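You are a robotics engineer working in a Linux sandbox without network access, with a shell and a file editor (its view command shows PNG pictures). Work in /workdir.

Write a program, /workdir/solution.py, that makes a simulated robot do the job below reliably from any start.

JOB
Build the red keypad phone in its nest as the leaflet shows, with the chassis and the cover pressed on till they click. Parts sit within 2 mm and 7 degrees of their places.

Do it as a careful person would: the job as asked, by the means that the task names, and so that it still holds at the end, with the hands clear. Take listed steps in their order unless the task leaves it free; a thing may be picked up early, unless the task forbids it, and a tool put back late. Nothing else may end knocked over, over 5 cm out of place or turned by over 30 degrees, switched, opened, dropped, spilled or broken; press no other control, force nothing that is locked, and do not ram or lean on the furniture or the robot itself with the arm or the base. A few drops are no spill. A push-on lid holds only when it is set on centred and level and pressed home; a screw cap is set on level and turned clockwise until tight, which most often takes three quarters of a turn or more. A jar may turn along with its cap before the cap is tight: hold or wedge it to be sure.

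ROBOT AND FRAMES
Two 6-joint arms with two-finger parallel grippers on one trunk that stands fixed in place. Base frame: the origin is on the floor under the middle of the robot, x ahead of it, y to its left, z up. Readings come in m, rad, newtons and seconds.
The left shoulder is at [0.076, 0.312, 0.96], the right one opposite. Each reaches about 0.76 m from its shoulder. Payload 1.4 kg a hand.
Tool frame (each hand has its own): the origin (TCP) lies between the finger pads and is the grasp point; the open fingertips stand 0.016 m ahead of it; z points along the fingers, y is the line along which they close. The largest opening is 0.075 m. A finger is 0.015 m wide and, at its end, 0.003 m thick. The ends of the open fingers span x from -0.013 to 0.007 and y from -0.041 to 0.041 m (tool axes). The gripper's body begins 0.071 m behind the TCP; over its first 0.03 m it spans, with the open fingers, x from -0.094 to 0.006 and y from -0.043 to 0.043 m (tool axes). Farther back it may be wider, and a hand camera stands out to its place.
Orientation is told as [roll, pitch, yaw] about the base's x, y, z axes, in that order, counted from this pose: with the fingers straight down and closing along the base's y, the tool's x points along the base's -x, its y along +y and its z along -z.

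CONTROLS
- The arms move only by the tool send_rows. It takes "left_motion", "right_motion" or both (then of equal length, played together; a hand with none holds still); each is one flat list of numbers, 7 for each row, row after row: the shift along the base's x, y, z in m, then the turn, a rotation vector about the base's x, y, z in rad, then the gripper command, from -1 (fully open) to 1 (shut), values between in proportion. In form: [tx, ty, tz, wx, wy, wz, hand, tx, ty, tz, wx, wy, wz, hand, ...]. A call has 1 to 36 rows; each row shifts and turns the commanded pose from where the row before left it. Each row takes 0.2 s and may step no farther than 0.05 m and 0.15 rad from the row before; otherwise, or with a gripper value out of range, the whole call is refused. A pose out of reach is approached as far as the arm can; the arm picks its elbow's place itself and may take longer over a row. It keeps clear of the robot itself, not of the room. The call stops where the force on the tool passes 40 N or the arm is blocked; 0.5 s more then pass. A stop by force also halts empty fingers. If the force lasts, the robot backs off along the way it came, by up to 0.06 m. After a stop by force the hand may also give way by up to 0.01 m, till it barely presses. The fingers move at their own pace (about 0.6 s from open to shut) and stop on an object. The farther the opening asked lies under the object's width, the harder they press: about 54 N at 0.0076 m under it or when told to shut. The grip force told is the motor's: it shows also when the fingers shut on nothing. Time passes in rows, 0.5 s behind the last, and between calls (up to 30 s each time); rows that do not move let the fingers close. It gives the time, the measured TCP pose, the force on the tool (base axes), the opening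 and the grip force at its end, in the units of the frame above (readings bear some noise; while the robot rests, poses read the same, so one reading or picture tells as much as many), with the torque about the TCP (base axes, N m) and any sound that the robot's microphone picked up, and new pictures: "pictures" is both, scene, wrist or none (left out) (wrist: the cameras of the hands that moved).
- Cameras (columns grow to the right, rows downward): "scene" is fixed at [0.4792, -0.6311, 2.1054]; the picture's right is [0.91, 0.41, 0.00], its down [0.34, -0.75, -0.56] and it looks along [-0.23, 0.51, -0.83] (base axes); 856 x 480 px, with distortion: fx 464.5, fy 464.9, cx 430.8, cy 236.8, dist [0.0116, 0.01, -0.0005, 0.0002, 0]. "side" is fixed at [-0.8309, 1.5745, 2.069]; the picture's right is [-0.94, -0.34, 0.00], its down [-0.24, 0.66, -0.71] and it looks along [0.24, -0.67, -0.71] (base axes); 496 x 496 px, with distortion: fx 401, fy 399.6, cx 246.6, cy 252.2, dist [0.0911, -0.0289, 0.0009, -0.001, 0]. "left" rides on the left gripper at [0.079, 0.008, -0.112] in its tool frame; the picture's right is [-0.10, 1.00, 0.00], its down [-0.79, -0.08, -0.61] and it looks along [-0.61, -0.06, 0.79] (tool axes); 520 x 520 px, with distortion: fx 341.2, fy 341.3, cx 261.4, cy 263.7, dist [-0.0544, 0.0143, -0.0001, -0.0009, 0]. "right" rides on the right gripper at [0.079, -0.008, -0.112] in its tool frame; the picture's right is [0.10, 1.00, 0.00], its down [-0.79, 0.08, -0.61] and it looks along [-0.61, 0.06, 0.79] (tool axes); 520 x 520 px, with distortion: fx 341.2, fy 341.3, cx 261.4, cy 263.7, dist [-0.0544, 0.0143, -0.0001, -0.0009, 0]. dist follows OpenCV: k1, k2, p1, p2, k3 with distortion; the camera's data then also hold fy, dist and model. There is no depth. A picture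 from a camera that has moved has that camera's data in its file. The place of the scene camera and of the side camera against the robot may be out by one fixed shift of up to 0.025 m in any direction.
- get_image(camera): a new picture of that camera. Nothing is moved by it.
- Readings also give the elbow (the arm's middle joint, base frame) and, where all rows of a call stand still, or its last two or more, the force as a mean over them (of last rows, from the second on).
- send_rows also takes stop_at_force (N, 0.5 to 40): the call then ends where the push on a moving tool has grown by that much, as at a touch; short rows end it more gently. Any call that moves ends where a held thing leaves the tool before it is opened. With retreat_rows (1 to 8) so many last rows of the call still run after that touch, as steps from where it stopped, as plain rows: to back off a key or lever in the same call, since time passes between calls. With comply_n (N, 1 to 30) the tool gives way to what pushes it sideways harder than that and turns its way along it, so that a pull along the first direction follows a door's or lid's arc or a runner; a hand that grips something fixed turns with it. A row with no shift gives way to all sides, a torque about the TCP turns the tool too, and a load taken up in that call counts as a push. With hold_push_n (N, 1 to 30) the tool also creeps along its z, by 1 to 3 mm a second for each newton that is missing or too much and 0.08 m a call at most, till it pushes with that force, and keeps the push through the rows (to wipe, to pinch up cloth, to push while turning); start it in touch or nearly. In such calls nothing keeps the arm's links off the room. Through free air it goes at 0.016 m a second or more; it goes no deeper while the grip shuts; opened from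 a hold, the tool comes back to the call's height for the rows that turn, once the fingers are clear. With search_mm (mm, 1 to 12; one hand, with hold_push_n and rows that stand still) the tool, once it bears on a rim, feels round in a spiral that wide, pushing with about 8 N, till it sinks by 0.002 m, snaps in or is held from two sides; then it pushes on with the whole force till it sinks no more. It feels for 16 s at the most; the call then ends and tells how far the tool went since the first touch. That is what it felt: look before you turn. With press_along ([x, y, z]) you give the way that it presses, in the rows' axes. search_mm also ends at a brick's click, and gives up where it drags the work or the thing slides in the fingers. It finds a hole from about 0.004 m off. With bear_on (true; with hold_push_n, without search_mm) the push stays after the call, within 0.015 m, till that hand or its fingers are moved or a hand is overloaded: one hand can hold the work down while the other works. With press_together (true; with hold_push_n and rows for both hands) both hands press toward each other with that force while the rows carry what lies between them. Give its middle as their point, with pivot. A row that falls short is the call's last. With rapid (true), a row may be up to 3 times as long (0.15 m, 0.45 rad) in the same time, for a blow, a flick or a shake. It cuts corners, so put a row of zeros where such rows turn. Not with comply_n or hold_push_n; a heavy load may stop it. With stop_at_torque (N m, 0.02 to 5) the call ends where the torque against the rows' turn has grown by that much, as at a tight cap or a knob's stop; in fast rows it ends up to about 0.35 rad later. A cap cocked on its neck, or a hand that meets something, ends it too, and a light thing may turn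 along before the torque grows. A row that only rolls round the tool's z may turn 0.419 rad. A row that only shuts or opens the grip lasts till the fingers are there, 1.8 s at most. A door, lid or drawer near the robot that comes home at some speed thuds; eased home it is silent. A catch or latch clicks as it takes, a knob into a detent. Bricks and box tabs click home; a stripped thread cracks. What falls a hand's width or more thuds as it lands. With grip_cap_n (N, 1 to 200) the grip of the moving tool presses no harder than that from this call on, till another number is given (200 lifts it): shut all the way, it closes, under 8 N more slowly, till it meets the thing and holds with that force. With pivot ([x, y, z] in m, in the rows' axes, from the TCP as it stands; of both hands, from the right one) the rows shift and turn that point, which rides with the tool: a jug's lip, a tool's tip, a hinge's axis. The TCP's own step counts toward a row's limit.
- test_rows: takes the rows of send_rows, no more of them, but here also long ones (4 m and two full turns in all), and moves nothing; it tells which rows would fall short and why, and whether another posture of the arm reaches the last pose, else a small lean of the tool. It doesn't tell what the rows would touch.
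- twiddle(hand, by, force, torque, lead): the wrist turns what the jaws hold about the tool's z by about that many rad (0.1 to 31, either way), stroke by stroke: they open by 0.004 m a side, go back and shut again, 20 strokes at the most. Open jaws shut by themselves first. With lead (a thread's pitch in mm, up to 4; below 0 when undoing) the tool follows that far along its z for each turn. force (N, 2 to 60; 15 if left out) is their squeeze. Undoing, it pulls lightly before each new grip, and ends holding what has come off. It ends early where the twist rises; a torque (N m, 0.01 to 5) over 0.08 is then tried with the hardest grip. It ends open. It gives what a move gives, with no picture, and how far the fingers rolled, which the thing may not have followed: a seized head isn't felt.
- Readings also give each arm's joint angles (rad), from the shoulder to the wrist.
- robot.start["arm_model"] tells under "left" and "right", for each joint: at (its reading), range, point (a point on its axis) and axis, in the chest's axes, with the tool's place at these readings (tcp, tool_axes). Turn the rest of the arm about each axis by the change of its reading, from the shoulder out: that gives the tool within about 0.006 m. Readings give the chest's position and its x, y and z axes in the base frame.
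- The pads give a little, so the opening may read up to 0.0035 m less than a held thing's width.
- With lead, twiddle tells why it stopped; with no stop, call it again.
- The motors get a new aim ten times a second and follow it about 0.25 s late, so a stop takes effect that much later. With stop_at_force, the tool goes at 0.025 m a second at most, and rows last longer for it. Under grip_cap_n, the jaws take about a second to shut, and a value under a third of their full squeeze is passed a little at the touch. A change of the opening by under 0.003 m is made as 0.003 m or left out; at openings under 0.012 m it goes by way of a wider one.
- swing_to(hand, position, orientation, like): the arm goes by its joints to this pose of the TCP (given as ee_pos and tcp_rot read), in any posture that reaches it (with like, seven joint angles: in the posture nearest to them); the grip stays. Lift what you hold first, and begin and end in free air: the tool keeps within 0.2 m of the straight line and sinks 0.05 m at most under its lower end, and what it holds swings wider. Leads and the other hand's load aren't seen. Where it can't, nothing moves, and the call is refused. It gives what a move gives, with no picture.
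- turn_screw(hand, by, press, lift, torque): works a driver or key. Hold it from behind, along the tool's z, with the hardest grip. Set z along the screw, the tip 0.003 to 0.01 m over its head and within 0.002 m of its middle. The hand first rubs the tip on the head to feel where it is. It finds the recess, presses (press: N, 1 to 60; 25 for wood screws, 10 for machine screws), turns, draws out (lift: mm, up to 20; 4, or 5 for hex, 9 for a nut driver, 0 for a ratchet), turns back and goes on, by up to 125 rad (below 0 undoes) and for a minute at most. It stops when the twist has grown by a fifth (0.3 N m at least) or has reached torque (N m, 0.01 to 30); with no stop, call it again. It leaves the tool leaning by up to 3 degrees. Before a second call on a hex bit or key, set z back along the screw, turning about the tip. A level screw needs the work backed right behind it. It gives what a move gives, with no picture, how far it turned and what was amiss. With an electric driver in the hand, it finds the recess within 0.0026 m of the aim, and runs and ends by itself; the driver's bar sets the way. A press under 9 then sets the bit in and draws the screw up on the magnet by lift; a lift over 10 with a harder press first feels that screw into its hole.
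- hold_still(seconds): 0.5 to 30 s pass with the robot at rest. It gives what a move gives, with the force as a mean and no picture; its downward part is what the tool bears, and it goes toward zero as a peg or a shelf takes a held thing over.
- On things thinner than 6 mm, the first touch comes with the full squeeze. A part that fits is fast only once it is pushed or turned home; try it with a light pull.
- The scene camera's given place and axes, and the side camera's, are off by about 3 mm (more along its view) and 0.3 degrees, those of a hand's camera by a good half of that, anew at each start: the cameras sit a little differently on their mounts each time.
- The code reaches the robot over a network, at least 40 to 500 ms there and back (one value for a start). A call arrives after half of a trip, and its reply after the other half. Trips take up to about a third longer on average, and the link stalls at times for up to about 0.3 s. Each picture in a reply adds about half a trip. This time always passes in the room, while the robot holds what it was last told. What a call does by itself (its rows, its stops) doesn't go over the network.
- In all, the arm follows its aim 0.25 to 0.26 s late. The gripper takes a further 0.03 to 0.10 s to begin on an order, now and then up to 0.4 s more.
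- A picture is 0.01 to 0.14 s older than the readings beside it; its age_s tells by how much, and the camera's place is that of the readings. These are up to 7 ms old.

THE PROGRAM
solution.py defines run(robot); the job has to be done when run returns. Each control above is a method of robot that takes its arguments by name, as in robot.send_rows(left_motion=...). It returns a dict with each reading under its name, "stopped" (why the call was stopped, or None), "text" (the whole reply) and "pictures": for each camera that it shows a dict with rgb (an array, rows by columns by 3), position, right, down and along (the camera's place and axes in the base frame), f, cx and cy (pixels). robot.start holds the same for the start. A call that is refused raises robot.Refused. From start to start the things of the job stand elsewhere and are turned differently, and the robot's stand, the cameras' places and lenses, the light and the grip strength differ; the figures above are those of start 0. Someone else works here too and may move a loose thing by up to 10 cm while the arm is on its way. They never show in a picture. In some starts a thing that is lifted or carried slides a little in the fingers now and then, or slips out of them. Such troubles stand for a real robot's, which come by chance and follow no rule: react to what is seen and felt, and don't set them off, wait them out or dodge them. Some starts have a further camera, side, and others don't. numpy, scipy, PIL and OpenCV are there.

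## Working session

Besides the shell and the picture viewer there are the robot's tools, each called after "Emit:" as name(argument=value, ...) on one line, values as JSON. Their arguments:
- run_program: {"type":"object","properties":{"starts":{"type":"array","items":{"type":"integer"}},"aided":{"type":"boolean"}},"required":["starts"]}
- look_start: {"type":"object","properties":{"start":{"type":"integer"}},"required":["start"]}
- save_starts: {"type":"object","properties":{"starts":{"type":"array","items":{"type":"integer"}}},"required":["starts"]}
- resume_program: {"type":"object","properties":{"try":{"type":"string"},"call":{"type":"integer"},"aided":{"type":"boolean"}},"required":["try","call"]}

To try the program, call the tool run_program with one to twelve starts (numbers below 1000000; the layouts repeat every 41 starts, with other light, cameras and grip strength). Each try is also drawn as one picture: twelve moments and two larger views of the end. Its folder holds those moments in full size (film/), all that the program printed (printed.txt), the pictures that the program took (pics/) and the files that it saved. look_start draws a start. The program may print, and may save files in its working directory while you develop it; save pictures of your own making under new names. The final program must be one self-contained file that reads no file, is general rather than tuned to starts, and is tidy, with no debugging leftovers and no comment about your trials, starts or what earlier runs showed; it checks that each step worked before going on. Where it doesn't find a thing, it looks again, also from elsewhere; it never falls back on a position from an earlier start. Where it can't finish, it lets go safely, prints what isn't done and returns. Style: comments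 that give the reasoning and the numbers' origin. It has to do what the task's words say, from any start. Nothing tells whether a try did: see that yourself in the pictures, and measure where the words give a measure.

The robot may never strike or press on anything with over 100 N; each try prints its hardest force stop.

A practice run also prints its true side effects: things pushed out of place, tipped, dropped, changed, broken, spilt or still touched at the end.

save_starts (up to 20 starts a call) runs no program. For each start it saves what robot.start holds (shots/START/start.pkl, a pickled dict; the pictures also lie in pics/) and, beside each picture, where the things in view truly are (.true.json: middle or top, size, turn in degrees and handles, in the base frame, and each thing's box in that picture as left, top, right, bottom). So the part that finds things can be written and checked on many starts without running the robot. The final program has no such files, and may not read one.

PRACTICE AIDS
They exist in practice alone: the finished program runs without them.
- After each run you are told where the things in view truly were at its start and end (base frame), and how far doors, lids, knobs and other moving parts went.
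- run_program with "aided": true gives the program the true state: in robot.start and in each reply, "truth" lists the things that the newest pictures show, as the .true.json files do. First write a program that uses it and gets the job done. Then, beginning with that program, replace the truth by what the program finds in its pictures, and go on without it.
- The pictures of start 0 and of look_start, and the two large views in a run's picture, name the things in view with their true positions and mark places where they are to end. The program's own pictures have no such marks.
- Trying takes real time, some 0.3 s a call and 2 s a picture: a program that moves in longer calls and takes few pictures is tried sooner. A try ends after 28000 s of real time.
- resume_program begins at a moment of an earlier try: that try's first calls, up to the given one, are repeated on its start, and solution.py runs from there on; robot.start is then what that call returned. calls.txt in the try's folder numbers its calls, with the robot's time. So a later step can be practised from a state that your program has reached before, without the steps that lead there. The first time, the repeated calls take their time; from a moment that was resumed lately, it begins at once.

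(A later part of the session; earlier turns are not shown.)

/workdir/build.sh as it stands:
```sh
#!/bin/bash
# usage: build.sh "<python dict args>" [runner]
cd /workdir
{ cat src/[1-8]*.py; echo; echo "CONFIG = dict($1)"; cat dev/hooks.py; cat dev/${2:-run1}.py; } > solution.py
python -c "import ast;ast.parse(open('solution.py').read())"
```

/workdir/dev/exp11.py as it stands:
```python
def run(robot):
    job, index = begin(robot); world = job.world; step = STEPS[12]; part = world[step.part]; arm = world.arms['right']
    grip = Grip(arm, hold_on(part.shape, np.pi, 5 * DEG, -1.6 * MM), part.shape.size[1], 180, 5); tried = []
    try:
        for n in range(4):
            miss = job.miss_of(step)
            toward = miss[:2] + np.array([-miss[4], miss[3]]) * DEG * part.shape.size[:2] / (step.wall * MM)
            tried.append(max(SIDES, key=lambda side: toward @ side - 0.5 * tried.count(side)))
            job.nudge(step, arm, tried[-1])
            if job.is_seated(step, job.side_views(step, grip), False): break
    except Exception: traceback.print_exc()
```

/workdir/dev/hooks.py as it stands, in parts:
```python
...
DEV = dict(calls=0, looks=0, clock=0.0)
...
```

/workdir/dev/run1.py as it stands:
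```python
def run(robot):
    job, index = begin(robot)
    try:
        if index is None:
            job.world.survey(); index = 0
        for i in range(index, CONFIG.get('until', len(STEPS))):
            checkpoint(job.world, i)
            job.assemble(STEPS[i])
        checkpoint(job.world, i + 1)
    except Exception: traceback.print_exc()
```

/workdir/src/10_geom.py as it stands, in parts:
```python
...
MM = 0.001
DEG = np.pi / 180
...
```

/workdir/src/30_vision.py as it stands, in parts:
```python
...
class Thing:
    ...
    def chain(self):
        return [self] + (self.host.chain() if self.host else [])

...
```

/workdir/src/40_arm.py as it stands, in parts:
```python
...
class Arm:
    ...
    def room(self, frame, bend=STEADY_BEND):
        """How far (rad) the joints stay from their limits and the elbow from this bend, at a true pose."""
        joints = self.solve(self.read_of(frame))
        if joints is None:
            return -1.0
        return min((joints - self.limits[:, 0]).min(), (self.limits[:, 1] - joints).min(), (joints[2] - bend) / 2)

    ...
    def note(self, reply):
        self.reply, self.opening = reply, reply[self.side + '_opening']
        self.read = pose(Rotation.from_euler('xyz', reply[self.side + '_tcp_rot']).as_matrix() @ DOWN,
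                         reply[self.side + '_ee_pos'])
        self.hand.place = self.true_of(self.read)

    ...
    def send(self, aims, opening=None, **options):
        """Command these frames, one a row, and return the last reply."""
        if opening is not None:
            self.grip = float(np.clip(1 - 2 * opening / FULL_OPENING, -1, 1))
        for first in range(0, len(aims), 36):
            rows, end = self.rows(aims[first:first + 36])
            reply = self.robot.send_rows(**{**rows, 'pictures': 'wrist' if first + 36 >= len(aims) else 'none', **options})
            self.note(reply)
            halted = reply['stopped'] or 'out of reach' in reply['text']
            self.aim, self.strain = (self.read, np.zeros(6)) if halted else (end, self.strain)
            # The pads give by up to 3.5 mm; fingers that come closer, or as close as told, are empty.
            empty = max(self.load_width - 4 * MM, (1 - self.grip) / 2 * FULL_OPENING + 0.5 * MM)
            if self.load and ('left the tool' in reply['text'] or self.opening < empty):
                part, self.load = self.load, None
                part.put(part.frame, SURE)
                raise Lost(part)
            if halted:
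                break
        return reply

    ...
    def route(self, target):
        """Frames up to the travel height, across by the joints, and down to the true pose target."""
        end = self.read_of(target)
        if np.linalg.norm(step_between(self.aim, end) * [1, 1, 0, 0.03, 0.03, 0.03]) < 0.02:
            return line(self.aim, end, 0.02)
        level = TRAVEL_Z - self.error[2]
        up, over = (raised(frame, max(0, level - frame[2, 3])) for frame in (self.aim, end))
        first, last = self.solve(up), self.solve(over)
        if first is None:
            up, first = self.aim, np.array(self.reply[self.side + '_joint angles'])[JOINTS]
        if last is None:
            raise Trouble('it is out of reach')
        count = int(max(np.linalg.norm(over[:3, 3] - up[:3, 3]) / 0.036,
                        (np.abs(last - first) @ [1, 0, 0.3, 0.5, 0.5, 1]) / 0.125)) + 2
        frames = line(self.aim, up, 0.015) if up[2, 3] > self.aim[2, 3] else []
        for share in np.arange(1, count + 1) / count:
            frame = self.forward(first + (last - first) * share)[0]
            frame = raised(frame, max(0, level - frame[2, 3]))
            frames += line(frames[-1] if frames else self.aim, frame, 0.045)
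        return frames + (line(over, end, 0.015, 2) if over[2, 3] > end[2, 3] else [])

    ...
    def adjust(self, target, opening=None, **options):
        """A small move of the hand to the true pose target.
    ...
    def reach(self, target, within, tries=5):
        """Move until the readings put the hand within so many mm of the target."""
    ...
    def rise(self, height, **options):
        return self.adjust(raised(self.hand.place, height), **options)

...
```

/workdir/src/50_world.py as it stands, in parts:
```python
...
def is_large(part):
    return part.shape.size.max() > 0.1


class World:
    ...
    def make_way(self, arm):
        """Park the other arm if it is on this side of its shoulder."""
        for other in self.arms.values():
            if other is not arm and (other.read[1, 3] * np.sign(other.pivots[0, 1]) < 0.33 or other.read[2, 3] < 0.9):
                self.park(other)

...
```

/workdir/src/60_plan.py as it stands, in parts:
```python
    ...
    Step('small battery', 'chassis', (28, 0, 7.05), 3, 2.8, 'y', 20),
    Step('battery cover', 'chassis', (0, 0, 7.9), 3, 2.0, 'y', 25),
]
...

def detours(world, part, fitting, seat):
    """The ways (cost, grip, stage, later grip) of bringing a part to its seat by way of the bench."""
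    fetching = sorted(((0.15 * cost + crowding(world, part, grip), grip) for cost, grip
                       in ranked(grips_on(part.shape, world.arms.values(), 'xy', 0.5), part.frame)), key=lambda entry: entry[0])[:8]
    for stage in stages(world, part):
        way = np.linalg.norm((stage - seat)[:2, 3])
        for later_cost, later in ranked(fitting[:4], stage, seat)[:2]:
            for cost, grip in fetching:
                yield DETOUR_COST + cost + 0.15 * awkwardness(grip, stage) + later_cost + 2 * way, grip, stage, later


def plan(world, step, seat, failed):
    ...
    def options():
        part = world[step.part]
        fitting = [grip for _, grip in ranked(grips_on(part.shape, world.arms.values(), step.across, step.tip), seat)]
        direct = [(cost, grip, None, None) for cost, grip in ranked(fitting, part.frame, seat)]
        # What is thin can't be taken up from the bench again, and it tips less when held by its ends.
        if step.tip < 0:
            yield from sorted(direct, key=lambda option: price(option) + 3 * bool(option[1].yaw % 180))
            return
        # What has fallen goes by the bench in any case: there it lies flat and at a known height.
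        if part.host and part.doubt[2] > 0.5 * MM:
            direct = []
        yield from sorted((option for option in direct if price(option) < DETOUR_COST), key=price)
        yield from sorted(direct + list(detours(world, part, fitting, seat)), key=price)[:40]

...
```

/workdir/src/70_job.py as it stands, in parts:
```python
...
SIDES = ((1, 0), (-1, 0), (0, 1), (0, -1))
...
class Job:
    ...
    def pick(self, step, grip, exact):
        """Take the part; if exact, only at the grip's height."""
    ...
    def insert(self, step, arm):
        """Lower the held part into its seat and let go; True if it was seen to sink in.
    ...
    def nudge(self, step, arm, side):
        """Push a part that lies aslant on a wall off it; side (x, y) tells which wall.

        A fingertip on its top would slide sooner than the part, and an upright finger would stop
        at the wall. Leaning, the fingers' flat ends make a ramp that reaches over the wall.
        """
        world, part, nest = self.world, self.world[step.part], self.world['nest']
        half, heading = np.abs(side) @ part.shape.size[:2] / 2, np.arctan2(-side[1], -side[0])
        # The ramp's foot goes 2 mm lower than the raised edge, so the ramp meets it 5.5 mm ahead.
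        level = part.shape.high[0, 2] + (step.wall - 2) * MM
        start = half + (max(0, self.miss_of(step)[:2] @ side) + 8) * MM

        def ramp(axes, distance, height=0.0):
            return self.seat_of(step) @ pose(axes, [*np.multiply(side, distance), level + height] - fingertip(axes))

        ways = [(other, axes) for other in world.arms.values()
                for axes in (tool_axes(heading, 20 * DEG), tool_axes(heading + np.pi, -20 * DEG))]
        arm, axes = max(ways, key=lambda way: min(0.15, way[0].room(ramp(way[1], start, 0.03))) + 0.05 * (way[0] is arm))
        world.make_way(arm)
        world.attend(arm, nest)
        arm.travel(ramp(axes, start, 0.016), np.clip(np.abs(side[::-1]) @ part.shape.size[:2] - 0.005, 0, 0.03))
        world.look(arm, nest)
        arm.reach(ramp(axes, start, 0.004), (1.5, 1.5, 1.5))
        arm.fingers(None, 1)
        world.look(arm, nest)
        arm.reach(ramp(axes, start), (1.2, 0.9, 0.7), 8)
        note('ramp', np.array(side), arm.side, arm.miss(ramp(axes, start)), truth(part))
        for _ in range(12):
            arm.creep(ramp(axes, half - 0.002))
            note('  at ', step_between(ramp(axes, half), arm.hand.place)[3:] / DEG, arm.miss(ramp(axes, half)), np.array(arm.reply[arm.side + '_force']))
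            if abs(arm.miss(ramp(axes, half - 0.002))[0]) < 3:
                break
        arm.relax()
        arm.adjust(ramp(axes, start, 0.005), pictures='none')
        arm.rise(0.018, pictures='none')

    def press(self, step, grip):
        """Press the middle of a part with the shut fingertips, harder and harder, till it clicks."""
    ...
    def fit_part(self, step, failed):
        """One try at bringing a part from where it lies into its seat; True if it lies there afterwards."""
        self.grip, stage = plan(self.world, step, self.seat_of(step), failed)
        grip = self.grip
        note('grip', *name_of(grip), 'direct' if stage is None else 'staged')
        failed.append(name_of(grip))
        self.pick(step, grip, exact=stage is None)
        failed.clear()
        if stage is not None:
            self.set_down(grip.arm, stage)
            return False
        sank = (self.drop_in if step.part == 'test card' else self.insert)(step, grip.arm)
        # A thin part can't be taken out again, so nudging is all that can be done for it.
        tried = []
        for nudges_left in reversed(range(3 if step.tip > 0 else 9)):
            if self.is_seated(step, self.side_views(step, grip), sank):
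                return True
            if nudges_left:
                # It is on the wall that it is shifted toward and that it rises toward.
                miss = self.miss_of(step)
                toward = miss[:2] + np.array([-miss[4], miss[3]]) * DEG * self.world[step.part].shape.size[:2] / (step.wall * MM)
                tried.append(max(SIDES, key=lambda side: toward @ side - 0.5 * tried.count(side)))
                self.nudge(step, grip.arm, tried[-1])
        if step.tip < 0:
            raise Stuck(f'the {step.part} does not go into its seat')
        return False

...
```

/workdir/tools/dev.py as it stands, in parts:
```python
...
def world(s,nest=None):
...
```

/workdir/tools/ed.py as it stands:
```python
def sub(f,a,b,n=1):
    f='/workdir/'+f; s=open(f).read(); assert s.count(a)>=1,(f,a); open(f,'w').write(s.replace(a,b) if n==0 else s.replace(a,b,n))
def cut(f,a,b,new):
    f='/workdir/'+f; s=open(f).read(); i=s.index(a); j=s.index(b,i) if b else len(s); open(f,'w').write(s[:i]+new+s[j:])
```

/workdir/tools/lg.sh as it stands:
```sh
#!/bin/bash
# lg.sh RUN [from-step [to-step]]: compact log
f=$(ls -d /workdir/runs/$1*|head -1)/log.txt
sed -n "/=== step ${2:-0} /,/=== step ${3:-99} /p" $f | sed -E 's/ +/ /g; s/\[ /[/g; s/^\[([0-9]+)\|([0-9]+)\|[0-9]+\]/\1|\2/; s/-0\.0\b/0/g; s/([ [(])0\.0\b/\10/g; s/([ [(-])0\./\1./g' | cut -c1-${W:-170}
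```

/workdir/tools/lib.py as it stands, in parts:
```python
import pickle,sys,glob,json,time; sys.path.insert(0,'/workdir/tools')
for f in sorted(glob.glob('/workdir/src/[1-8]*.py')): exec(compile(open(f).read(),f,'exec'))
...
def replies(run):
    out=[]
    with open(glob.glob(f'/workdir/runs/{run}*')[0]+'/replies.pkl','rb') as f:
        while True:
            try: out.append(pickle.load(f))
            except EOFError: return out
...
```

```bash
cd /workdir && tools/lg.sh 037 14
```

```text
554|172 === step 14 battery cover
557|172 grip left 180 -5 staged
558|173 pick [-2.7 -3.8 26.7] (.94 90) .79
559|174 pick [.9 .5 12.1] (.94 92) .79
565|175 pick [.8 1.8 1.2] (.91 100) .77
566|176 held [-1.5 .2 -.7 .4 -.9 0] slant 0 (.9 81) opening -.50 21.00 T[519 47 0 y-91 t0]
568|177 stage [-.7 1.6 1.7 .1 0 -.2] T[265 4 13 y-149 t2]
573|177 reply: left hand would fall short: row 3, 4 (row 3: the arm would meet the robot's body; short by .023 m and .681 rad; another posture of the arm reaches the last
574|177 reply: left hand would fall short: row 3, 4 (row 3: the arm would meet the robot's body; short by .021 m and .611 rad; another posture of the arm reaches the last
576|177 grip right 180 0 direct
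577|178 pick [1.1 3.0 31.4] (.98 102) .76
578|179 pick [-.3 0 9.2] (.98 114) .76
585|180 pick [-.4 0 -.4] (.93 110) .76
586|181 held [.9 0 .8 0 .2 -.1] slant 0 (.94 95) opening -.50 24.50 T[261 4 0 y-150 t0]
587|182 over [-3.5 -1.7 20.7 -.3 .1 -.2] slid [-.1 -.1 -.1 -.3 .2 .1] (.91 87) T[383 14 39 y-91 t2]
592|183 hover [1.8 .8 7.2 .1 -.6 0] slid [-.1 -.1 0 -.4 .2 .1] (.93 79) T[385 8 25 y-91 t2]
597|184 hover [-.4 0 4.2 .2 .3 0] slid [-.1 -.1 0 -.4 .2 .1] (.88 78) T[384 10 23 y-91 t1]
598|185 down [-.4 .5 1.6 -.2 0 -.1] slid [.3 -.1 0 -.4 .5 .1] (.86 84) T[385 11 20 y-91 t2]
603|187 rest [.7 .1 1.8 .5 .2 -.3] lift 1.88 [9.4 7.5 8.1 7.3 7.1] .79 T[385 10 20 y-91 t0]
616|189 ramp [1 0] right [-.3 .2 -1.0] T[385 10 20 y-91 t0]
617|189 at [.1 0 .2] [8.1 .4 -.9] [.5 .9 -.1]
618|189 at [-.2 .2 -.1] [7.0 1.1 .1] [-3.3 -2.4 .7]
619|189 at [-.2 -.1 -.1] [6.2 0 1.6] [-.9 -.5 .3]
620|189 at [-.1 -.1 -.2] [5.5 0 1.5] [-1.0 -1.0 .6]
621|189 at [-.1 -.1 -.2] [3.8 .3 1.1] [-1.2 -1.2 .4]
622|189 at [.2 -.1 -.3] [1.3 .3 1.0] [-.8 -1.1 1.0]
623|189 at [.2 -.1 -.3] [-.7 0 1.1] [-2.4 -2.5 .8]
628|191 rest [0 .3 1.5 .4 .5 -.5] lift 1.71 [9.6 7.4 8.2 8.1 8.1] .79 T[385 10 20 y-91 t0]
628|191 TROUBLE it is out of reach T[385 10 20 y-91 t0]
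632|191 grip left 0 0 staged
633|192 pick [-5.1 .7 23.2] (.86 112) .87
634|193 pick [1.1 1.3 6.8] (.88 115) .85
640|194 pick [-1.0 .7 -6.0] (.86 113) .85
641|195 held [-1.1 -.1 6.8 -.7 .8 .2] slant 0 (.83 91) opening -.20 25.30 T[384 10 20 y-91 t0]
642|196 weak look nest None
643|196 stage [2.8 1.6 11.8 .3 -.5 0] T[292 6 12 y-90 t1]
648|196 grip left 0 0 direct
649|197 pick [-3.9 2.3 7.5] (.89 115) .83
650|198 pick [-1.3 .6 10.6] (.89 115) .82
652|199 pick [1.2 -.7 .2] (.94 127) .82
653|200 held [1.3 .1 1.5 .2 -.3 .2] slant 0 (.84 94) opening -.50 23.10 T[291 6 12 y-89 t0]
654|201 pick [1.7 -.1 -1.9] (.87 115) .84
662|202 pick [1.3 -.2 -.3] (.91 121) .83
663|203 held [1.2 0 .4 0 0 -.1] slant 0 (.84 93) opening -.50 21.30 T[291 5 13 y-90 t0]
664|204 over [2.6 1.8 32.5 .4 -1.4 -.2] slid [0 0 -.1 .2 0 0] (.85 96) T[386 8 50 y-91 t1]
669|205 hover [-.4 .6 4.2 .1 0 .4] slid [0 0 0 .1 -.1 0] (.83 91) T[384 11 23 y-91 t0]
670|206 down [-1.1 .5 -1.0 .1 .1 -.2] slid [0 0 0 0 0 0] (.86 88) T[384 11 18 y-91 t0]
674|207 weak look nest None
674|207 TROUBLE the nest is not where it was T[385 10 8 y-91 t4]
676|207 grip left 0 0 direct
677|208 weak look nest None
677|208 TROUBLE the nest is not where it was T[385 10 8 y-91 t4]
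679|208 grip left 0 5 direct
680|209 weak look nest None
680|209 TROUBLE the nest is not where it was T[385 10 8 y-91 t4]
683|209 grip right 180 5 direct
684|210 weak look nest None
684|210 TROUBLE the nest is not where it was T[385 10 8 y-91 t4]
686|210 grip right 180 0 direct
687|211 weak look nest None
687|211 TROUBLE the nest is not where it was T[385 10 8 y-91 t4]
690|211 grip left 0 -5 direct
691|212 weak look nest None
691|212 TROUBLE the nest is not where it was T[385 10 8 y-91 t4]
693|212 grip left 0 10 direct
694|213 weak look nest None
```

```bash
cd /workdir && cat > /tmp/e.py <<'E'
from ed import *
sub('src/60_plan.py',"(0, 0, 7.9), 3, 2.0","(0, 0, 9.2), 3, 2.0")
sub('src/60_plan.py','def detours(world, part, fitting, seat):','def detours(world, part, fitting, seat, tip):')
sub('src/60_plan.py',"world.arms.values(), 'xy', 0.5), part.frame))","world.arms.values(), 'xy', tip), part.frame))")
sub('src/60_plan.py','''        # What has fallen goes by the bench in any case: there it lies flat and at a known height.
        if part.host and part.doubt[2] > 0.5 * MM:''','''        # A small part that has fallen goes by the bench in any case: there it lies flat and at a known height.
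        if not is_large(part) and part.doubt[2] > 0.5 * MM:''')
sub('src/60_plan.py',"detours(world, part, fitting, seat))","detours(world, part, fitting, seat, step.tip if is_large(part) else 0.5))")
sub('src/70_job.py','''        self.pick(step, grip, exact=stage is None)
''','''        # Fingers that go down too far beside a large part on the phone would take the whole phone.
        part = self.world[step.part]
        self.pick(step, grip, exact=stage is None or is_large(part) and self.world['nest'] in part.chain())
''')
sub('src/70_job.py','''        arm, axes = max(ways, key=lambda way: min(0.15, way[0].room(ramp(way[1], start, 0.03))) + 0.05 * (way[0] is arm))
        world.make_way(arm)
''','''        rooms = [min(0.15, *(other.room(ramp(axes, distance, height), 0.4) for distance, height in ((start, 0.045), (0, 0))))
                 for other, axes in ways]
        if max(rooms) < 0.03:
            return False
        arm, axes = ways[np.argmax([room + 0.05 * (room > 0.03 and way[0] is arm) for room, way in zip(rooms, ways)])]
        world.make_way(arm)
''')
sub('src/70_job.py','''        arm.adjust(ramp(axes, start, 0.005), pictures='none')
        arm.rise(0.018, pictures='none')
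''','''        arm.adjust(ramp(axes, start, 0.005), pictures='none')
        arm.rise(0.018, pictures='none')
        return True
''')
sub('src/70_job.py','''                tried.append(max(SIDES, key=lambda side: toward @ side - 0.5 * tried.count(side)))
                self.nudge(step, grip.arm, tried[-1])
''','''                for side in sorted(SIDES, key=lambda side: 0.5 * tried.count(side) - toward @ side):
                    tried.append(side)
                    if self.nudge(step, grip.arm, side):
                        break
''')
sub('src/70_job.py',"* DEG * self.world[step.part].shape.size[:2]","* DEG * part.shape.size[:2]")
sub('src/70_job.py','''side (x, y) tells which wall.
''','''side (x, y) tells which. False if out of reach.
''')
sub('dev/run1.py','''    except Exception: traceback.print_exc()''','''        for arm in job.world.arms.values(): job.world.make_way(arm)
        print('done', DEV['calls'], DEV['looks'])
    except Exception: print(''.join(traceback.format_exc().splitlines(True)[-5:]))''')
E
PYTHONPATH=tools python /tmp/e.py && ./build.sh "most=1500"
```

```text
(no output)
```

Emit:
run_program(starts=[41,43,48,49,54,57], aided=true)

```text
start 41: the program ran to its end; ended at 778 s after 465 calls; force stops 0; side effects: none; picture: runs/038_start41/film.png
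truly, at the start (base frame, m): face shell middle [0.364, 0.348, 0.755], turned -106.0 degrees; earpiece middle [0.596, 0.327, 0.752], turned -106.0 degrees; display middle [0.533, 0.344, 0.752], turned -106.0 degrees; keypad middle [0.51, 0.264, 0.752], turned -106.0 degrees; main board middle [0.446, 0.325, 0.751], turned -106.0 degrees; camera middle [0.591, -0.109, 0.753], turned -84.0 degrees; loudspeaker middle [0.536, -0.24, 0.753], turned -84.0 degrees; small battery middle [0.524, -0.126, 0.753], turned -84.0 degrees; aerial middle [0.531, -0.188, 0.753], turned -84.0 degrees; test card middle [0.605, -0.24, 0.75], turned -84.0 degrees; chassis middle [0.339, -0.117, 0.748], turned -85.0 degrees; battery cover middle [0.462, -0.248, 0.747], turned 77.0 degrees; blue parts mat middle [0.468, 0.319, 0.745], turned -106.0 degrees; thumb nut middle [0.369, 0.494, 0.747], turned -90.0 degrees; blue parts mat middle [0.478, -0.187, 0.745], turned -84.0 degrees; stop sleeve middle [0.439, 0.504, 0.752], turned -90.0 degrees
truly, at the end (base frame, m): face shell middle [0.484, 0.06, 0.753], turned -90.0 degrees; display middle [0.485, 0.083, 0.752], turned -90.0 degrees; keypad middle [0.485, 0.036, 0.752], turned -90.0 degrees; main board middle [0.485, 0.059, 0.756], turned -90.0 degrees; camera middle [0.333, 0.099, 0.762], turned -29.0 degrees; torch lamp middle [0.371, 0.077, 0.766], turned -29.0 degrees; vibration motor middle [0.41, 0.056, 0.77], turned -31.0 degrees; small battery middle [0.308, 0.035, 0.759], turned -29.0 degrees; test card middle [0.448, 0.035, 0.771], turned -29.0 degrees; chassis middle [0.484, 0.06, 0.758], turned -90.0 degrees; battery cover middle [0.371, -0.086, 0.76], turned 132.0 degrees; thumb nut middle [0.369, 0.494, 0.747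], turned -90.0 degrees; thumb nut middle [0.369, 0.552, 0.747], turned -90.0 degrees; blue parts mat middle [0.468, 0.319, 0.745], turned -106.0 degrees; stop sleeve middle [0.439, 0.504, 0.752], turned -90.0 degrees; stop sleeve middle [0.439, 0.556, 0.752], turned -90.0 degrees
    return self.adjust(raised(self.hand.place, height), **options)
           ~~~~~~~~~~~^^^^^^^^^^^^^^^^^^^^^^^^^^^^^^^^^^^^^^^^^^^^
  File "solution.py", line 896, in adjust
    raise Trouble('it is out of reach')
<run_path>.Trouble: it is out of reach

start 43: the program ran to its end; ended at 531 s after 268 calls; force stops 0; side effects: none; picture: runs/038_start43/film.png
truly, at the start (base frame, m): face shell middle [0.28, 0.214, 0.755], turned -95.0 degrees; display middle [0.447, 0.241, 0.752], turned -95.0 degrees; keypad middle [0.44, 0.158, 0.752], turned -95.0 degrees; microphone middle [0.506, 0.152, 0.752], turned -95.0 degrees; main board middle [0.366, 0.206, 0.751], turned -95.0 degrees; camera middle [0.488, -0.126, 0.753], turned -97.0 degrees; torch lamp middle [0.483, -0.17, 0.753], turned -97.0 degrees; loudspeaker middle [0.406, -0.241, 0.753], turned -97.0 degrees; vibration motor middle [0.478, -0.213, 0.753], turned -97.0 degrees; small battery middle [0.42, -0.128, 0.753], turned -97.0 degrees; aerial middle [0.412, -0.189, 0.753], turned -97.0 degrees; test card middle [0.473, -0.257, 0.75], turned -97.0 degrees; chassis middle [0.245, -0.129, 0.749], turned -83.0 degrees; battery cover middle [0.599, -0.301, 0.744], turned 19.0 degrees; blue parts mat middle [0.361, -0.177, 0.745], turned -97.0 degrees; blue parts mat middle [0.388, 0.204, 0.745], turned -95.0 degrees
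truly, at the end (base frame, m): face shell middle [0.384, 0.01, 0.753], turned -90.0 degrees; display middle [0.384, 0.033, 0.752], turned -90.0 degrees; keypad middle [0.384, -0.014, 0.752], turned -90.0 degrees; main board middle [0.384, 0.01, 0.756], turned -90.0 degrees; camera middle [0.488, -0.126, 0.753], turned -97.0 degrees; loudspeaker middle [0.406, -0.241, 0.753], turned -97.0 degrees; vibration motor middle [0.384, 0.027, 0.762], turned -90.0 degrees; small battery middle [0.42, -0.128, 0.753], turned -97.0 degrees; aerial middle [0.412, -0.189, 0.753], turned -97.0 degrees; test card middle [0.473, -0.257, 0.75], turned -97.0 degrees; chassis middle [0.384, 0.01, 0.758], turned -90.0 degrees; battery cover middle [0.599, -0.301, 0.744], turned 19.0 degrees; blue parts mat middle [0.388, 0.204, 0.745], turned -95.0 degrees; thumb nut middle [0.269, 0.444, 0.747], turned -90.0 degrees; stop sleeve middle [0.339, 0.454, 0.752], turned -90.0 degrees; thumb nut middle [0.269, 0.502, 0.747], turned -90.0 degrees
    return self.adjust(raised(self.hand.place, height), **options)
           ~~~~~~~~~~~^^^^^^^^^^^^^^^^^^^^^^^^^^^^^^^^^^^^^^^^^^^^
  File "solution.py", line 896, in adjust
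    raise Trouble('it is out of reach')
<run_path>.Trouble: it is out of reach

start 48: the program ran to its end; ended at 1581 s after 804 calls; force stops 0; side effects: none; picture: runs/038_start48/film.png
truly, at the start (base frame, m): face shell middle [0.28, 0.222, 0.755], turned -78.0 degrees; earpiece middle [0.496, 0.313, 0.752], turned -78.0 degrees; display middle [0.431, 0.299, 0.752], turned -78.0 degrees; keypad middle [0.449, 0.217, 0.752], turned -78.0 degrees; main board middle [0.364, 0.241, 0.751], turned -78.0 degrees; camera middle [0.606, -0.177, 0.753], turned -98.0 degrees; torch lamp middle [0.6, -0.221, 0.753], turned -98.0 degrees; loudspeaker middle [0.521, -0.291, 0.753], turned -98.0 degrees; vibration motor middle [0.594, -0.264, 0.753], turned -98.0 degrees; small battery middle [0.537, -0.178, 0.753], turned -98.0 degrees; aerial middle [0.528, -0.239, 0.753], turned -98.0 degrees; test card middle [0.587, -0.308, 0.75], turned -98.0 degrees; chassis middle [0.296, -0.01, 0.746], turned -63.0 degrees; battery cover middle [0.403, -0.215, 0.747], turned -115.0 degrees; blue parts mat middle [0.385, 0.246, 0.745], turned -78.0 degrees; thumb nut middle [0.319, 0.444, 0.747], turned -90.0 degrees
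truly, at the end (base frame, m): face shell middle [0.434, 0.01, 0.753], turned -90.0 degrees; display middle [0.434, 0.034, 0.752], turned -90.0 degrees; keypad middle [0.434, -0.014, 0.752], turned -90.0 degrees; main board middle [0.434, 0.011, 0.756], turned -89.0 degrees; camera middle [0.425, 0.06, 0.762], turned -89.0 degrees; torch lamp middle [0.449, 0.061, 0.762], turned -89.0 degrees; loudspeaker middle [0.433, 0.043, 0.762], turned -89.0 degrees; vibration motor middle [0.434, 0.028, 0.762], turned -89.0 degrees; small battery middle [0.435, -0.018, 0.762], turned -89.0 degrees; aerial middle [0.435, -0.043, 0.762], turned -89.0 degrees; test card middle [0.435, 0.012, 0.762], turned -89.0 degrees; chassis middle [0.434, 0.01, 0.758], turned -89.0 degrees; battery cover middle [0.434, 0.01, 0.763], turned -89.0 degrees; thumb nut middle [0.319, 0.444, 0.747], turned -90.0 degrees; thumb nut middle [0.319, 0.502, 0.747], turned -90.0 degrees; stop sleeve middle [0.389, 0.454, 0.752], turned -90.0 degrees
done 804 256

start 49: the program ran to its end; ended at 345 s after 173 calls; force stops 0; side effects: none; picture: runs/038_start49/film.png
truly, at the start (base frame, m): face shell middle [0.28, 0.078, 0.755], turned -77.0 degrees; earpiece middle [0.495, 0.171, 0.752], turned -77.0 degrees; display middle [0.431, 0.156, 0.752], turned -77.0 degrees; keypad middle [0.45, 0.074, 0.752], turned -77.0 degrees; microphone middle [0.514, 0.089, 0.752], turned -77.0 degrees; main board middle [0.364, 0.097, 0.751], turned -77.0 degrees; camera middle [0.478, -0.275, 0.753], turned -93.0 degrees; torch lamp middle [0.475, -0.319, 0.753], turned -93.0 degrees; loudspeaker middle [0.403, -0.395, 0.753], turned -93.0 degrees; vibration motor middle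 [0.473, -0.363, 0.753], turned -93.0 degrees; small battery middle [0.41, -0.281, 0.753], turned -93.0 degrees; aerial middle [0.406, -0.343, 0.753], turned -93.0 degrees; test card middle [0.47, -0.407, 0.75], turned -93.0 degrees; chassis middle [0.234, -0.143, 0.746], turned -34.0 degrees; battery cover middle [0.236, -0.385, 0.747], turned 104.0 degrees; blue parts mat middle [0.385, 0.102, 0.745], turned -77.0 degrees
truly, at the end (base frame, m): face shell middle [0.384, -0.09, 0.753], turned -90.0 degrees; earpiece middle [0.384, -0.037, 0.752], turned -90.0 degrees; display middle [0.43, 0.156, 0.752], turned -77.0 degrees; keypad middle [0.384, -0.113, 0.752], turned -90.0 degrees; microphone middle [0.383, -0.143, 0.752], turned -91.0 degrees; main board middle [0.364, 0.097, 0.751], turned -77.0 degrees; loudspeaker middle [0.403, -0.395, 0.753], turned -93.0 degrees; vibration motor middle [0.473, -0.363, 0.753], turned -93.0 degrees; small battery middle [0.41, -0.281, 0.753], turned -93.0 degrees; chassis middle [0.234, -0.143, 0.746], turned -34.0 degrees; battery cover middle [0.236, -0.385, 0.747], turned 104.0 degrees; blue parts mat middle [0.385, 0.102, 0.745], turned -77.0 degrees; blue parts mat middle [0.354, -0.334, 0.745], turned -93.0 degrees; keypad phone leaflet middle [0.689, -0.034, 0.873], turned -88.0 degrees
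    return self.adjust(raised(self.hand.place, height), **options)
           ~~~~~~~~~~~^^^^^^^^^^^^^^^^^^^^^^^^^^^^^^^^^^^^^^^^^^^^
  File "solution.py", line 896, in adjust
    raise Trouble('it is out of reach')
<run_path>.Trouble: it is out of reach

start 54: the program ran to its end; ended at 1429 s after 575 calls; force stops 0; side effects: none; picture: runs/038_start54/film.png
truly, at the start (base frame, m): face shell middle [0.302, 0.17, 0.755], turned -98.0 degrees; earpiece middle [0.535, 0.18, 0.752], turned -98.0 degrees; display middle [0.47, 0.189, 0.752], turned -98.0 degrees; keypad middle [0.458, 0.106, 0.752], turned -98.0 degrees; microphone middle [0.524, 0.097, 0.752], turned -98.0 degrees; main board middle [0.387, 0.158, 0.751], turned -98.0 degrees; camera middle [0.537, -0.158, 0.753], turned -87.0 degrees; torch lamp middle [0.54, -0.202, 0.753], turned -87.0 degrees; loudspeaker middle [0.476, -0.285, 0.753], turned -87.0 degrees; vibration motor middle [0.542, -0.246, 0.753], turned -87.0 degrees; small battery middle [0.47, -0.171, 0.753], turned -87.0 degrees; aerial middle [0.473, -0.233, 0.753], turned -87.0 degrees; test card middle [0.544, -0.29, 0.75], turned -87.0 degrees; chassis middle [0.405, -0.385, 0.746], turned -173.0 degrees; battery cover middle [0.299, -0.098, 0.746], turned 54.0 degrees; thumb nut middle [0.319, 0.452, 0.747], turned -90.0 degrees
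truly, at the end (base frame, m): face shell middle [0.434, -0.04, 0.753], turned -90.0 degrees; earpiece middle [0.434, 0.013, 0.752], turned -90.0 degrees; display middle [0.434, -0.017, 0.752], turned -90.0 degrees; keypad middle [0.434, -0.064, 0.752], turned -89.0 degrees; main board middle [0.434, -0.04, 0.756], turned -90.0 degrees; camera middle [0.425, 0.01, 0.762], turned -90.0 degrees; torch lamp middle [0.449, 0.01, 0.762], turned -90.0 degrees; loudspeaker middle [0.434, -0.008, 0.762], turned -90.0 degrees; vibration motor middle [0.434, -0.023, 0.762], turned -90.0 degrees; small battery middle [0.47, -0.171, 0.753], turned -87.0 degrees; aerial middle [0.434, -0.094, 0.762], turned -90.0 degrees; test card middle [0.554, -0.289, 0.749], turned -87.0 degrees; chassis middle [0.434, -0.04, 0.758], turned -90.0 degrees; battery cover middle [0.299, -0.098, 0.746], turned 54.0 degrees; thumb nut middle [0.319, 0.394, 0.747], turned -90.0 degrees; thumb nut middle [0.319, 0.452, 0.747], turned -90.0 degrees
    return self.adjust(raised(self.hand.place, height), **options)
           ~~~~~~~~~~~^^^^^^^^^^^^^^^^^^^^^^^^^^^^^^^^^^^^^^^^^^^^
  File "solution.py", line 896, in adjust
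    raise Trouble('it is out of reach')
<run_path>.Trouble: it is out of reach

start 57: the program ran to its end; ended at 186 s after 82 calls; force stops 0; side effects: none; picture: runs/038_start57/film.png
truly, at the start (base frame, m): face shell middle [0.318, 0.322, 0.755], turned -100.0 degrees; earpiece middle [0.552, 0.323, 0.752], turned -100.0 degrees; display middle [0.487, 0.334, 0.752], turned -100.0 degrees; keypad middle [0.473, 0.252, 0.752], turned -100.0 degrees; main board middle [0.403, 0.307, 0.751], turned -100.0 degrees; camera middle [0.54, -0.121, 0.753], turned -86.0 degrees; torch lamp middle [0.543, -0.165, 0.753], turned -86.0 degrees; loudspeaker middle [0.48, -0.249, 0.753], turned -86.0 degrees; vibration motor middle [0.546, -0.209, 0.753], turned -86.0 degrees; small battery middle [0.473, -0.135, 0.753], turned -86.0 degrees; aerial middle [0.477, -0.197, 0.753], turned -86.0 degrees; test card middle [0.549, -0.253, 0.75], turned -86.0 degrees; chassis middle [0.289, -0.131, 0.749], turned 110.0 degrees; battery cover middle [0.306, -0.264, 0.747], turned -147.0 degrees; blue parts mat middle [0.425, -0.195, 0.745], turned -86.0 degrees; blue parts mat middle [0.425, 0.303, 0.745], turned -100.0 degrees
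truly, at the end (base frame, m): face shell middle [0.434, 0.06, 0.753], turned -90.0 degrees; earpiece middle [0.552, 0.323, 0.752], turned -100.0 degrees; display middle [0.487, 0.334, 0.752], turned -100.0 degrees; keypad middle [0.473, 0.252, 0.752], turned -100.0 degrees; microphone middle [0.434, 0.007, 0.752], turned -90.0 degrees; main board middle [0.403, 0.307, 0.751], turned -100.0 degrees; camera middle [0.54, -0.121, 0.753], turned -86.0 degrees; loudspeaker middle [0.48, -0.249, 0.753], turned -86.0 degrees; small battery middle [0.473, -0.135, 0.753], turned -86.0 degrees; test card middle [0.549, -0.253, 0.75], turned -86.0 degrees; chassis middle [0.289, -0.131, 0.749], turned 110.0 degrees; battery cover middle [0.306, -0.264, 0.747], turned -147.0 degrees; blue parts mat middle [0.425, -0.195, 0.745], turned -86.0 degrees; keypad phone leaflet middle [0.752, 0.074, 0.873], turned -84.0 degrees; blue parts mat middle [0.425, 0.303, 0.745], turned -100.0 degrees
    self.grip, stage = plan(self.world, step, self.seat_of(step), failed)
                       ~~~~^^^^^^^^^^^^^^^^^^^^^^^^^^^^^^^^^^^^^^^^^^^^^^
  File "solution.py", line 1346, in plan
    raise Trouble(f'no hand reaches the {step.part}')
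<run_path>.Trouble: no hand reaches the earpiece
```

```bash
cd /workdir; for d in runs/038_*; do echo "== $d"; grep -E 'TROUBLE|ramp|reply' $d/log.txt | cut -c1-130 | head -8; tail -1 $d/log.txt | cut -c1-130; done
```

```text
== runs/038_start41
[28|14|100]    reply: left hand out of reach, approached as far as the arm can: row 5 (row 5: the arm can't take that pose from th
[39|17|123] ramp [-1  0] left [-0.4  0.3  0.1] T[484 60 8 y-90 t0]
[51|18|140]    reply: left hand out of reach, approached as far as the arm can: row 5 (row 5: the arm can't take that pose from th
[103|31|223]    reply: left hand out of reach, approached as far as the arm can: row 2 (row 2: the arm can't take that pose from t
[169|54|342]    reply: left hand out of reach, approached as far as the arm can: row 5 (row 5: the arm can't take that pose from t
[200|67|397]    reply: left hand out of reach, approached as far as the arm can: row 5 (row 5: the arm can't take that pose from t
[231|77|451]    reply: left hand out of reach, approached as far as the arm can: row 5 (row 5: the arm can't take that pose from t
[263|88|511]    reply: left hand out of reach, approached as far as the arm can: row 5 (row 5: the arm can't take that pose from t
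[465|105|766] TROUBLE no hand reaches the vibration motor T[410 56 26 y-31 t6]
== runs/038_start43
[228|89|464]    reply: heard: snap
[268|102|531] TROUBLE the nest is not where it was T[384 27 19 y-90 t0]
[268|102|531] TROUBLE the nest is not where it was T[384 27 19 y-90 t0]
== runs/038_start48
[26|14|94]    reply: left hand out of reach, approached as far as the arm can: row 5 (row 5: the arm can't take that pose from thi
[40|20|137] TROUBLE the nest is not where it was T[448 -57 37 y-90 t5]
[153|50|319] ramp [-1  0] left [-0.2  1.2  1.8] T[434 65 9 y-90 t16]
[201|64|392]    reply: left hand out of reach, approached as far as the arm can: row 5 (row 5: the arm can't take that pose from t
[279|92|531] TROUBLE the chassis is not where it was T[271 -62 0 y-68 t0]
[317|106|630]    reply: heard: snap
[395|135|832]    reply: right hand out of reach, approached as far as the arm can: row 4 (row 4: the arm can't take that pose from
[536|182|1145]    reply: right hand out of reach, approached as far as the arm can: row 3 (row 3: the arm can't take that pose fro
[803|256|1574] === step 15 end
== runs/038_start49
[173|61|345]    reply: left hand out of reach, approached as far as the arm can: row 5 (row 5: the arm can't take that pose from t
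[173|62|345] TROUBLE the nest is not where it was T[384 -113 9 y-90 t0]
[173|62|345] TROUBLE the nest is not where it was T[384 -113 9 y-90 t0]
== runs/038_start54
[36|17|128]    reply: left hand out of reach, approached as far as the arm can: row 4 (row 4: the arm can't take that pose from th
[105|44|314]    reply: left hand out of reach, approached as far as the arm can: row 5 (row 5: the arm can't take that pose from t
[136|54|378]    reply: left hand out of reach, approached as far as the arm can: row 3 (row 3: the arm can't take that pose from t
[154|63|424]    reply: left hand out of reach, approached as far as the arm can: row 4 (row 4: the arm can't take that pose from t
[175|72|477]    reply: left hand out of reach, approached as far as the arm can: row 3 (row 3: the arm can't take that pose from t
[249|92|646] ramp [-1  0] left [ 0.4 -0.8 -0.6] T[434 -40 12 y-90 t2]
[260|92|665] TROUBLE it is out of reach T[434 -40 12 y-90 t2]
[313|106|797]    reply: heard: snap
[575|191|1428] TROUBLE no hand reaches the test card T[554 -289 3 y-87 t29]
== runs/038_start57
[82|35|186] === step 2 earpiece
```

```bash
cd /workdir && W=330 tools/lg.sh 038_start49 4 | tail -12;  W=200 tools/lg.sh 038_start43 7 | tail -9; tools/lg.sh 038_start57 2; tools/lg.sh 038_start41 7 | cut -c1-150 | head -30; tools/lg.sh 038_start54 12 | head -40
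```

```text
249|95 held [-.3 -.2 -1.6 -.2 .2 .3] slant 0 (.93 93) opening -1.00 13.50 T[479 -213 11 y-97 t0]
250|96 pick [-.1 .9 1.7] (.87 112) .85
258|97 pick [-.9 .2 .4] (.75 120) .85
259|98 held [.5 -.1 0 .3 .3 .5] slant 0 (.67 84) opening -.60 10.10 T[479 -213 11 y-96 t0]
260|99 over [-1.2 .6 19.7 0 3.2 .2] slid [-.2 0 0 0 2.6 -.2] (.76 74) T[385 28 39 y-90 t0]
263|100 hover [1.0 -.5 4.4 .2 -1.3 0] slid [-.1 0 0 .2 1.8 -.1] (.94 97) T[384 26 23 y-90 t4]
264|101 down [.8 -.3 .2 .2 -.6 0] slid [0 0 0 0 1.1 -.4] (.93 50) T[384 27 19 y-90 t2]
268|102 weak look nest None
268|102 TROUBLE the nest is not where it was T[384 27 19 y-90 t0]
82|35 === step 2 earpiece
278|91 === step 7 vibration motor
281|91 grip right 90 25 staged
282|92 pick [.2 .2 31.9] (.82 94) .86
283|93 pick [1.0 0 5.2] (.81 86) .86
289|94 pick [0 -.3 -3.7] (.74 78) .87
290|95 held [.8 1.3 3.3 -.1 0 0] slant 0 (.61 25) opening -1.10 36.90 T[600 -197 11 y-84 t1]
291|96 weak look nest (.4 173)
292|96 stage [-2.1 2.9 22.3 .5 .6 .3] T[407 60 27 y-30 t1]
296|97 weak look nest (.28 173)
296|97 staged [0 .4 0 0 0 -.1] (0 0) T[408 62 26 y-30 t6]
298|97 grip left 0 5 direct
299|98 pick [3.8 6.3 27.9] (.63 50) .44
300|99 pick [2.5 2.9 17.5] (.67 54) .44
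311|100 pick [1.8 .6 15.9] (.32 26) .40
322|101 pick [1.5 -1.8 15.6] (.37 30) .39
333|102 pick [2.6 -1.1 15.8] (.26 21) .30
333|102 TROUBLE the vibration motor is not where it was T[410 57 25 y-31 t8]
335|103 make out vibration motor .14 [450.4 21.4 754.3] -108.17 .39 .86
335|103 make out vibration motor .14 [450.0 21.9 754.3] -68.65 .09 .79
335|103 make out vibration motor .14 [450.4 21.4 754.3] 71.35 .38 .86
335|103 make out vibration motor .14 [450.1 22.1 754.2] 114.66 .15 .80
335|103 make out vibration motor .13 [301.5 21.5 740.2] 151.32 .47 .29
335|103 make out vibration motor .13 [301.1 21.0 740.0] -122.17 .54 .35
335|103 make out vibration motor .13 [301.5 21.5 740.2] -28.57 .47 .29
335|103 make out vibration motor .13 [302.0 20.4 740.0] 57.61 .33 .35
335|103 make out vibration motor .12 [308.9 34.4 740.1] 151.53 .41 .30
335|103 make out vibration motor .12 [309.6 35.7 740.0] -118.58 .39 .37
335|103 make out vibration motor .12 [308.9 34.4 740.1] -28.64 .42 .30
335|103 make out vibration motor .12 [309.6 35.7 740.0] 61.89 .39 .37
335|103 make out vibration motor .12 [450.2 27.1 753.5] -37.12 .30 .95
547|181 === step 12 test card
548|181 grip right 180 0 direct
549|182 pick [-1.9 -.6 25.5] (.97 143) .99
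550|183 pick [1.1 .2 1.1] (.94 143) .99
558|184 pick [1.2 -1.0 -.4] (.95 144) .99
559|185 held [-1.1 .1 -2.3 -.2 .9 .3] slant .17 (.95 88) opening -2.95 .10 T[549 -290 10 y-87 t0]
560|186 pick [1.1 1.4 1.2] (.94 143) .99
564|187 pick [.6 1.0 -.5] (.95 144) .99
565|188 held [-.1 4.6 -1.7 -23.2 .3 -.2] slant 10.02 (.61 68) opening -2.95 .10 T[554 -289 3 y-87 t29]
566|189 weak look right mat (.39 95)
566|189 pick [.5 6.1 .1] (.23 31) .88
566|189 TROUBLE the test card is not where it was T[554 -289 3 y-87 t29]
568|190 make out test card .25 [554.0 -294.1 750.4] -179.94 .60 .58
568|190 make out test card .25 [553.2 -289.3 750.3] -86.15 .46 .63
568|190 make out test card .25 [554.3 -292.7 751.0] 9.42 .22 .57
568|190 make out test card .25 [551.3 -289.4 750.1] 92.70 .79 .66
568|190 make out test card .11 [545.5 -288.9 750.2] 88.04 .54 .48
568|190 make out test card .11 [549.2 -286.6 750.3] 169.09 .27 .51
568|190 make out test card .11 [549.4 -289.1 750.3] -93.54 .61 .58
568|190 make out test card .11 [549.6 -284.6 750.3] -11.90 .24 .46
568|191 weak look test card None
568|191 TROUBLE no hand reaches the test card T[554 -289 3 y-87 t29]
569|191 TROUBLE no hand reaches the test card T[554 -289 3 y-87 t29]
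570|191 TROUBLE no hand reaches the test card T[554 -289 3 y-87 t29]
571|191 TROUBLE no hand reaches the test card T[554 -289 3 y-87 t29]
572|191 TROUBLE no hand reaches the test card T[554 -289 3 y-87 t29]
573|191 TROUBLE no hand reaches the test card T[554 -289 3 y-87 t29]
574|191 TROUBLE no hand reaches the test card T[554 -289 3 y-87 t29]
575|191 TROUBLE no hand reaches the test card T[554 -289 3 y-87 t29]
```

```bash
cd /workdir && cat > /tmp/q.py <<'E'
import sys; sys.path.insert(0,'/workdir/tools')
from lib import *
def show(run,a,b,side):
    print('==',run)
    for n,name,kw,o in replies(run):
        if a<=n<=b:
            ex=[l for l in o['text'].split('\n') if 'reach' in l or 'short' in l or 'stopped' in l]
            if name=='send_rows':
                r=np.array(kw[side+'_motion']).reshape(-1,7) if side+'_motion' in kw else np.zeros((1,7))
                print(n,len(r),(r[:,:3].sum(0)*1e3).round(1),(np.array(o[side+'_ee_pos'])*1e3).round(1),(np.array(o[side+'_tcp_rot'])/DEG).round(1),np.delete(o[side+'_joint angles'],2).round(2),'op %.1f'%(o[side+'_opening']*1e3),*[e[:330] for e in ex])
            else: print(n,name,*[e[:300] for e in ex])
show(sys.argv[1],int(sys.argv[2]),int(sys.argv[3]),sys.argv[4])
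E
cp /tmp/q.py tools/q.py; python tools/q.py 038_start49 170 175 left; python tools/q.py 038_start43 265 270 right; python tools/q.py 038_start57 79 84 left; python tools/q.py 038_start54 549 565 right
```

```text
== 038_start49
170 3 [0. 0. 0.] [ 380.  -126.7  776.7] [  0.4 -19.3 -90. ] [ 0.92  1.11  0.93  0.82  1.37 -0.63] op 46.2
171 6 [ 1.5 -1.2 22.2] [ 379.8 -124.9  790.7] [  0.2 -18.9 -89.9] [ 0.91  1.09  0.91  0.87  1.38 -0.63] op 46.2
172 4 [-52.9  -6.2  -4. ] [ 326.9 -132.1  788.5] [ -0.2 -18.5 -90. ] [ 1.    0.98  1.14  0.75  1.4  -0.54] op 46.2
173 6 [102.8  -5.5  -0.3] [ 414.2 -139.2  799.3] [  1.6 -19.7 -90.1] [ 0.88  1.36  0.35  1.15  1.38 -0.66] op 46.2 left hand out of reach, approached as far as the arm can: row 5 (row 5: the arm can't take that pose from this posture; short by 0.018 m and 0.0 rad)
== 038_start43
265 1 [-1.7  0.1 -1.5] [386.7  20.  780.3] [ 3.7 -2.8 88.5] [ 0.81  1.05  1.04  1.06  1.49 -0.74] op 15.5
266 3 [0. 0. 0.] [386.6  20.5 780.4] [ 3.7 -2.8 88.6] [ 0.81  1.05  1.04  1.06  1.49 -0.74] op 21.4
267 6 [ 1.1  1.  21.7] [386.5  20.4 796.5] [ 3.7 -2.7 88.6] [ 0.81  1.03  1.01  1.11  1.49 -0.74] op 21.4
268 3 [48.8  8.1 -3.8] [432.   25.4 788.1] [ 4.9 -3.4 88.5] [ 0.75  1.35  0.42  1.4   1.47 -0.8 ] op 21.4
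== 038_start57
79 3 [0. 0. 0.] [431.8   2.3 770.7] [  0.3  -6.5 -89.6] [ 0.72  1.03  1.1   0.93  1.49 -0.84] op 17.5
80 6 [ 1.2 -1.  21.8] [431.    3.  786.7] [  0.   -6.3 -89.5] [ 0.72  1.01  1.08  0.98  1.49 -0.84] op 17.5
81 4 [-52.1  -9.4  -4.1] [380.1  -6.7 786.5] [ -0.4  -6.3 -89.6] [ 0.8   0.88  1.32  0.86  1.49 -0.76] op 17.5
82 6 [101.3   0.4   1.2] [476.9  -6.9 785.2] [ -0.5  -5.7 -89.5] [ 0.67  1.4   0.32  1.37  1.49 -0.89] op 17.5
== 038_start54
549 18 [ 163.  -294.8   -9.9] [ 546.8 -284.6  791.7] [-1.1  2.1 96.2] [ 0.13  0.99  1.12  1.01  1.61 -1.54] op 36.5
550 8 [ -1.   -4.1 -23.8] [ 546.3 -288.8  767.6] [-0.3  2.4 95.6] [ 0.13  1.04  1.13  0.97  1.61 -1.54] op 36.5
551 1 [ 0.1  0.5 -0.5] [ 544.9 -289.1  764.9] [-0.2  2.4 95.6] [ 0.13  1.04  1.14  0.96  1.61 -1.54] op 36.5
552 1 [0.6 0.6 0.6] [ 544.7 -288.7  764.9] [-0.2  2.4 95.6] [ 0.13  1.04  1.14  0.96  1.61 -1.54] op 36.5
553 1 [0.7 0.4 0.6] [ 545.  -288.5  762.7] [-0.6  2.4 95.6] [ 0.13  1.04  1.15  0.94  1.61 -1.54] op 36.5
554 2 [ 4.6  2.2 11.2] [ 549.4 -287.1  770.8] [-1.1  2.1 96.2] [ 0.13  1.03  1.13  0.96  1.61 -1.55] op 36.5
555 2 [-4.  -1.  -6.5] [ 548.3 -287.3  770. ] [-1.3  2.1 95.8] [ 0.13  1.03  1.14  0.95  1.61 -1.54] op 36.5
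556 2 [-4.  -0.6 -8.9] [ 543.4 -287.3  763.7] [-0.3  2.2 96. ] [ 0.13  1.03  1.16  0.95  1.61 -1.54] op 36.5
557 2 [ 5.8 -0.1  6.7] [ 547.5 -288.1  766.4] [-1.   2.1 95.7] [ 0.13  1.03  1.14  0.95  1.61 -1.54] op 36.5
558 1 [0. 0. 0.] [ 547.5 -288.   766.4] [-1.   2.1 95.7] [ 0.13  1.03  1.14  0.95  1.61 -1.54] op 36.5
559 6 [0. 0. 0.] [ 550.3 -287.7  769.5] [-1.5  2.2 95.7] [ 0.13  1.03  1.13  0.95  1.61 -1.54] op 21.9
560 3 [0. 0. 0.] [ 549.2 -287.9  768.1] [-1.4  2.2 95.7] [ 0.13  1.03  1.14  0.95  1.61 -1.54] op 36.9
561 1 [ 0.5  0.5 -0.5] [ 549.2 -287.4  768. ] [-1.4  2.2 95.8] [ 0.13  1.03  1.14  0.95  1.61 -1.54] op 36.9
562 1 [ 0.5  0.3 -0.4] [ 551.4 -286.1  768.9] [-1.3  2.2 95.7] [ 0.13  1.04  1.12  0.96  1.61 -1.54] op 36.9
563 1 [-0.4 -0.2 -0.8] [ 549.6 -287.1  766.6] [-1.1  2.1 95.6] [ 0.13  1.04  1.12  0.96  1.61 -1.54] op 36.9
564 1 [0. 0. 0.] [ 549.6 -287.1  766.5] [-1.   2.1 95.6] [ 0.13  1.04  1.12  0.96  1.61 -1.54] op 36.9
565 6 [0. 0. 0.] [ 550.3 -286.8  768.2] [-1.1  1.9 95.3] [ 0.13  1.04  1.12  0.96  1.61 -1.53] op 21.9
```

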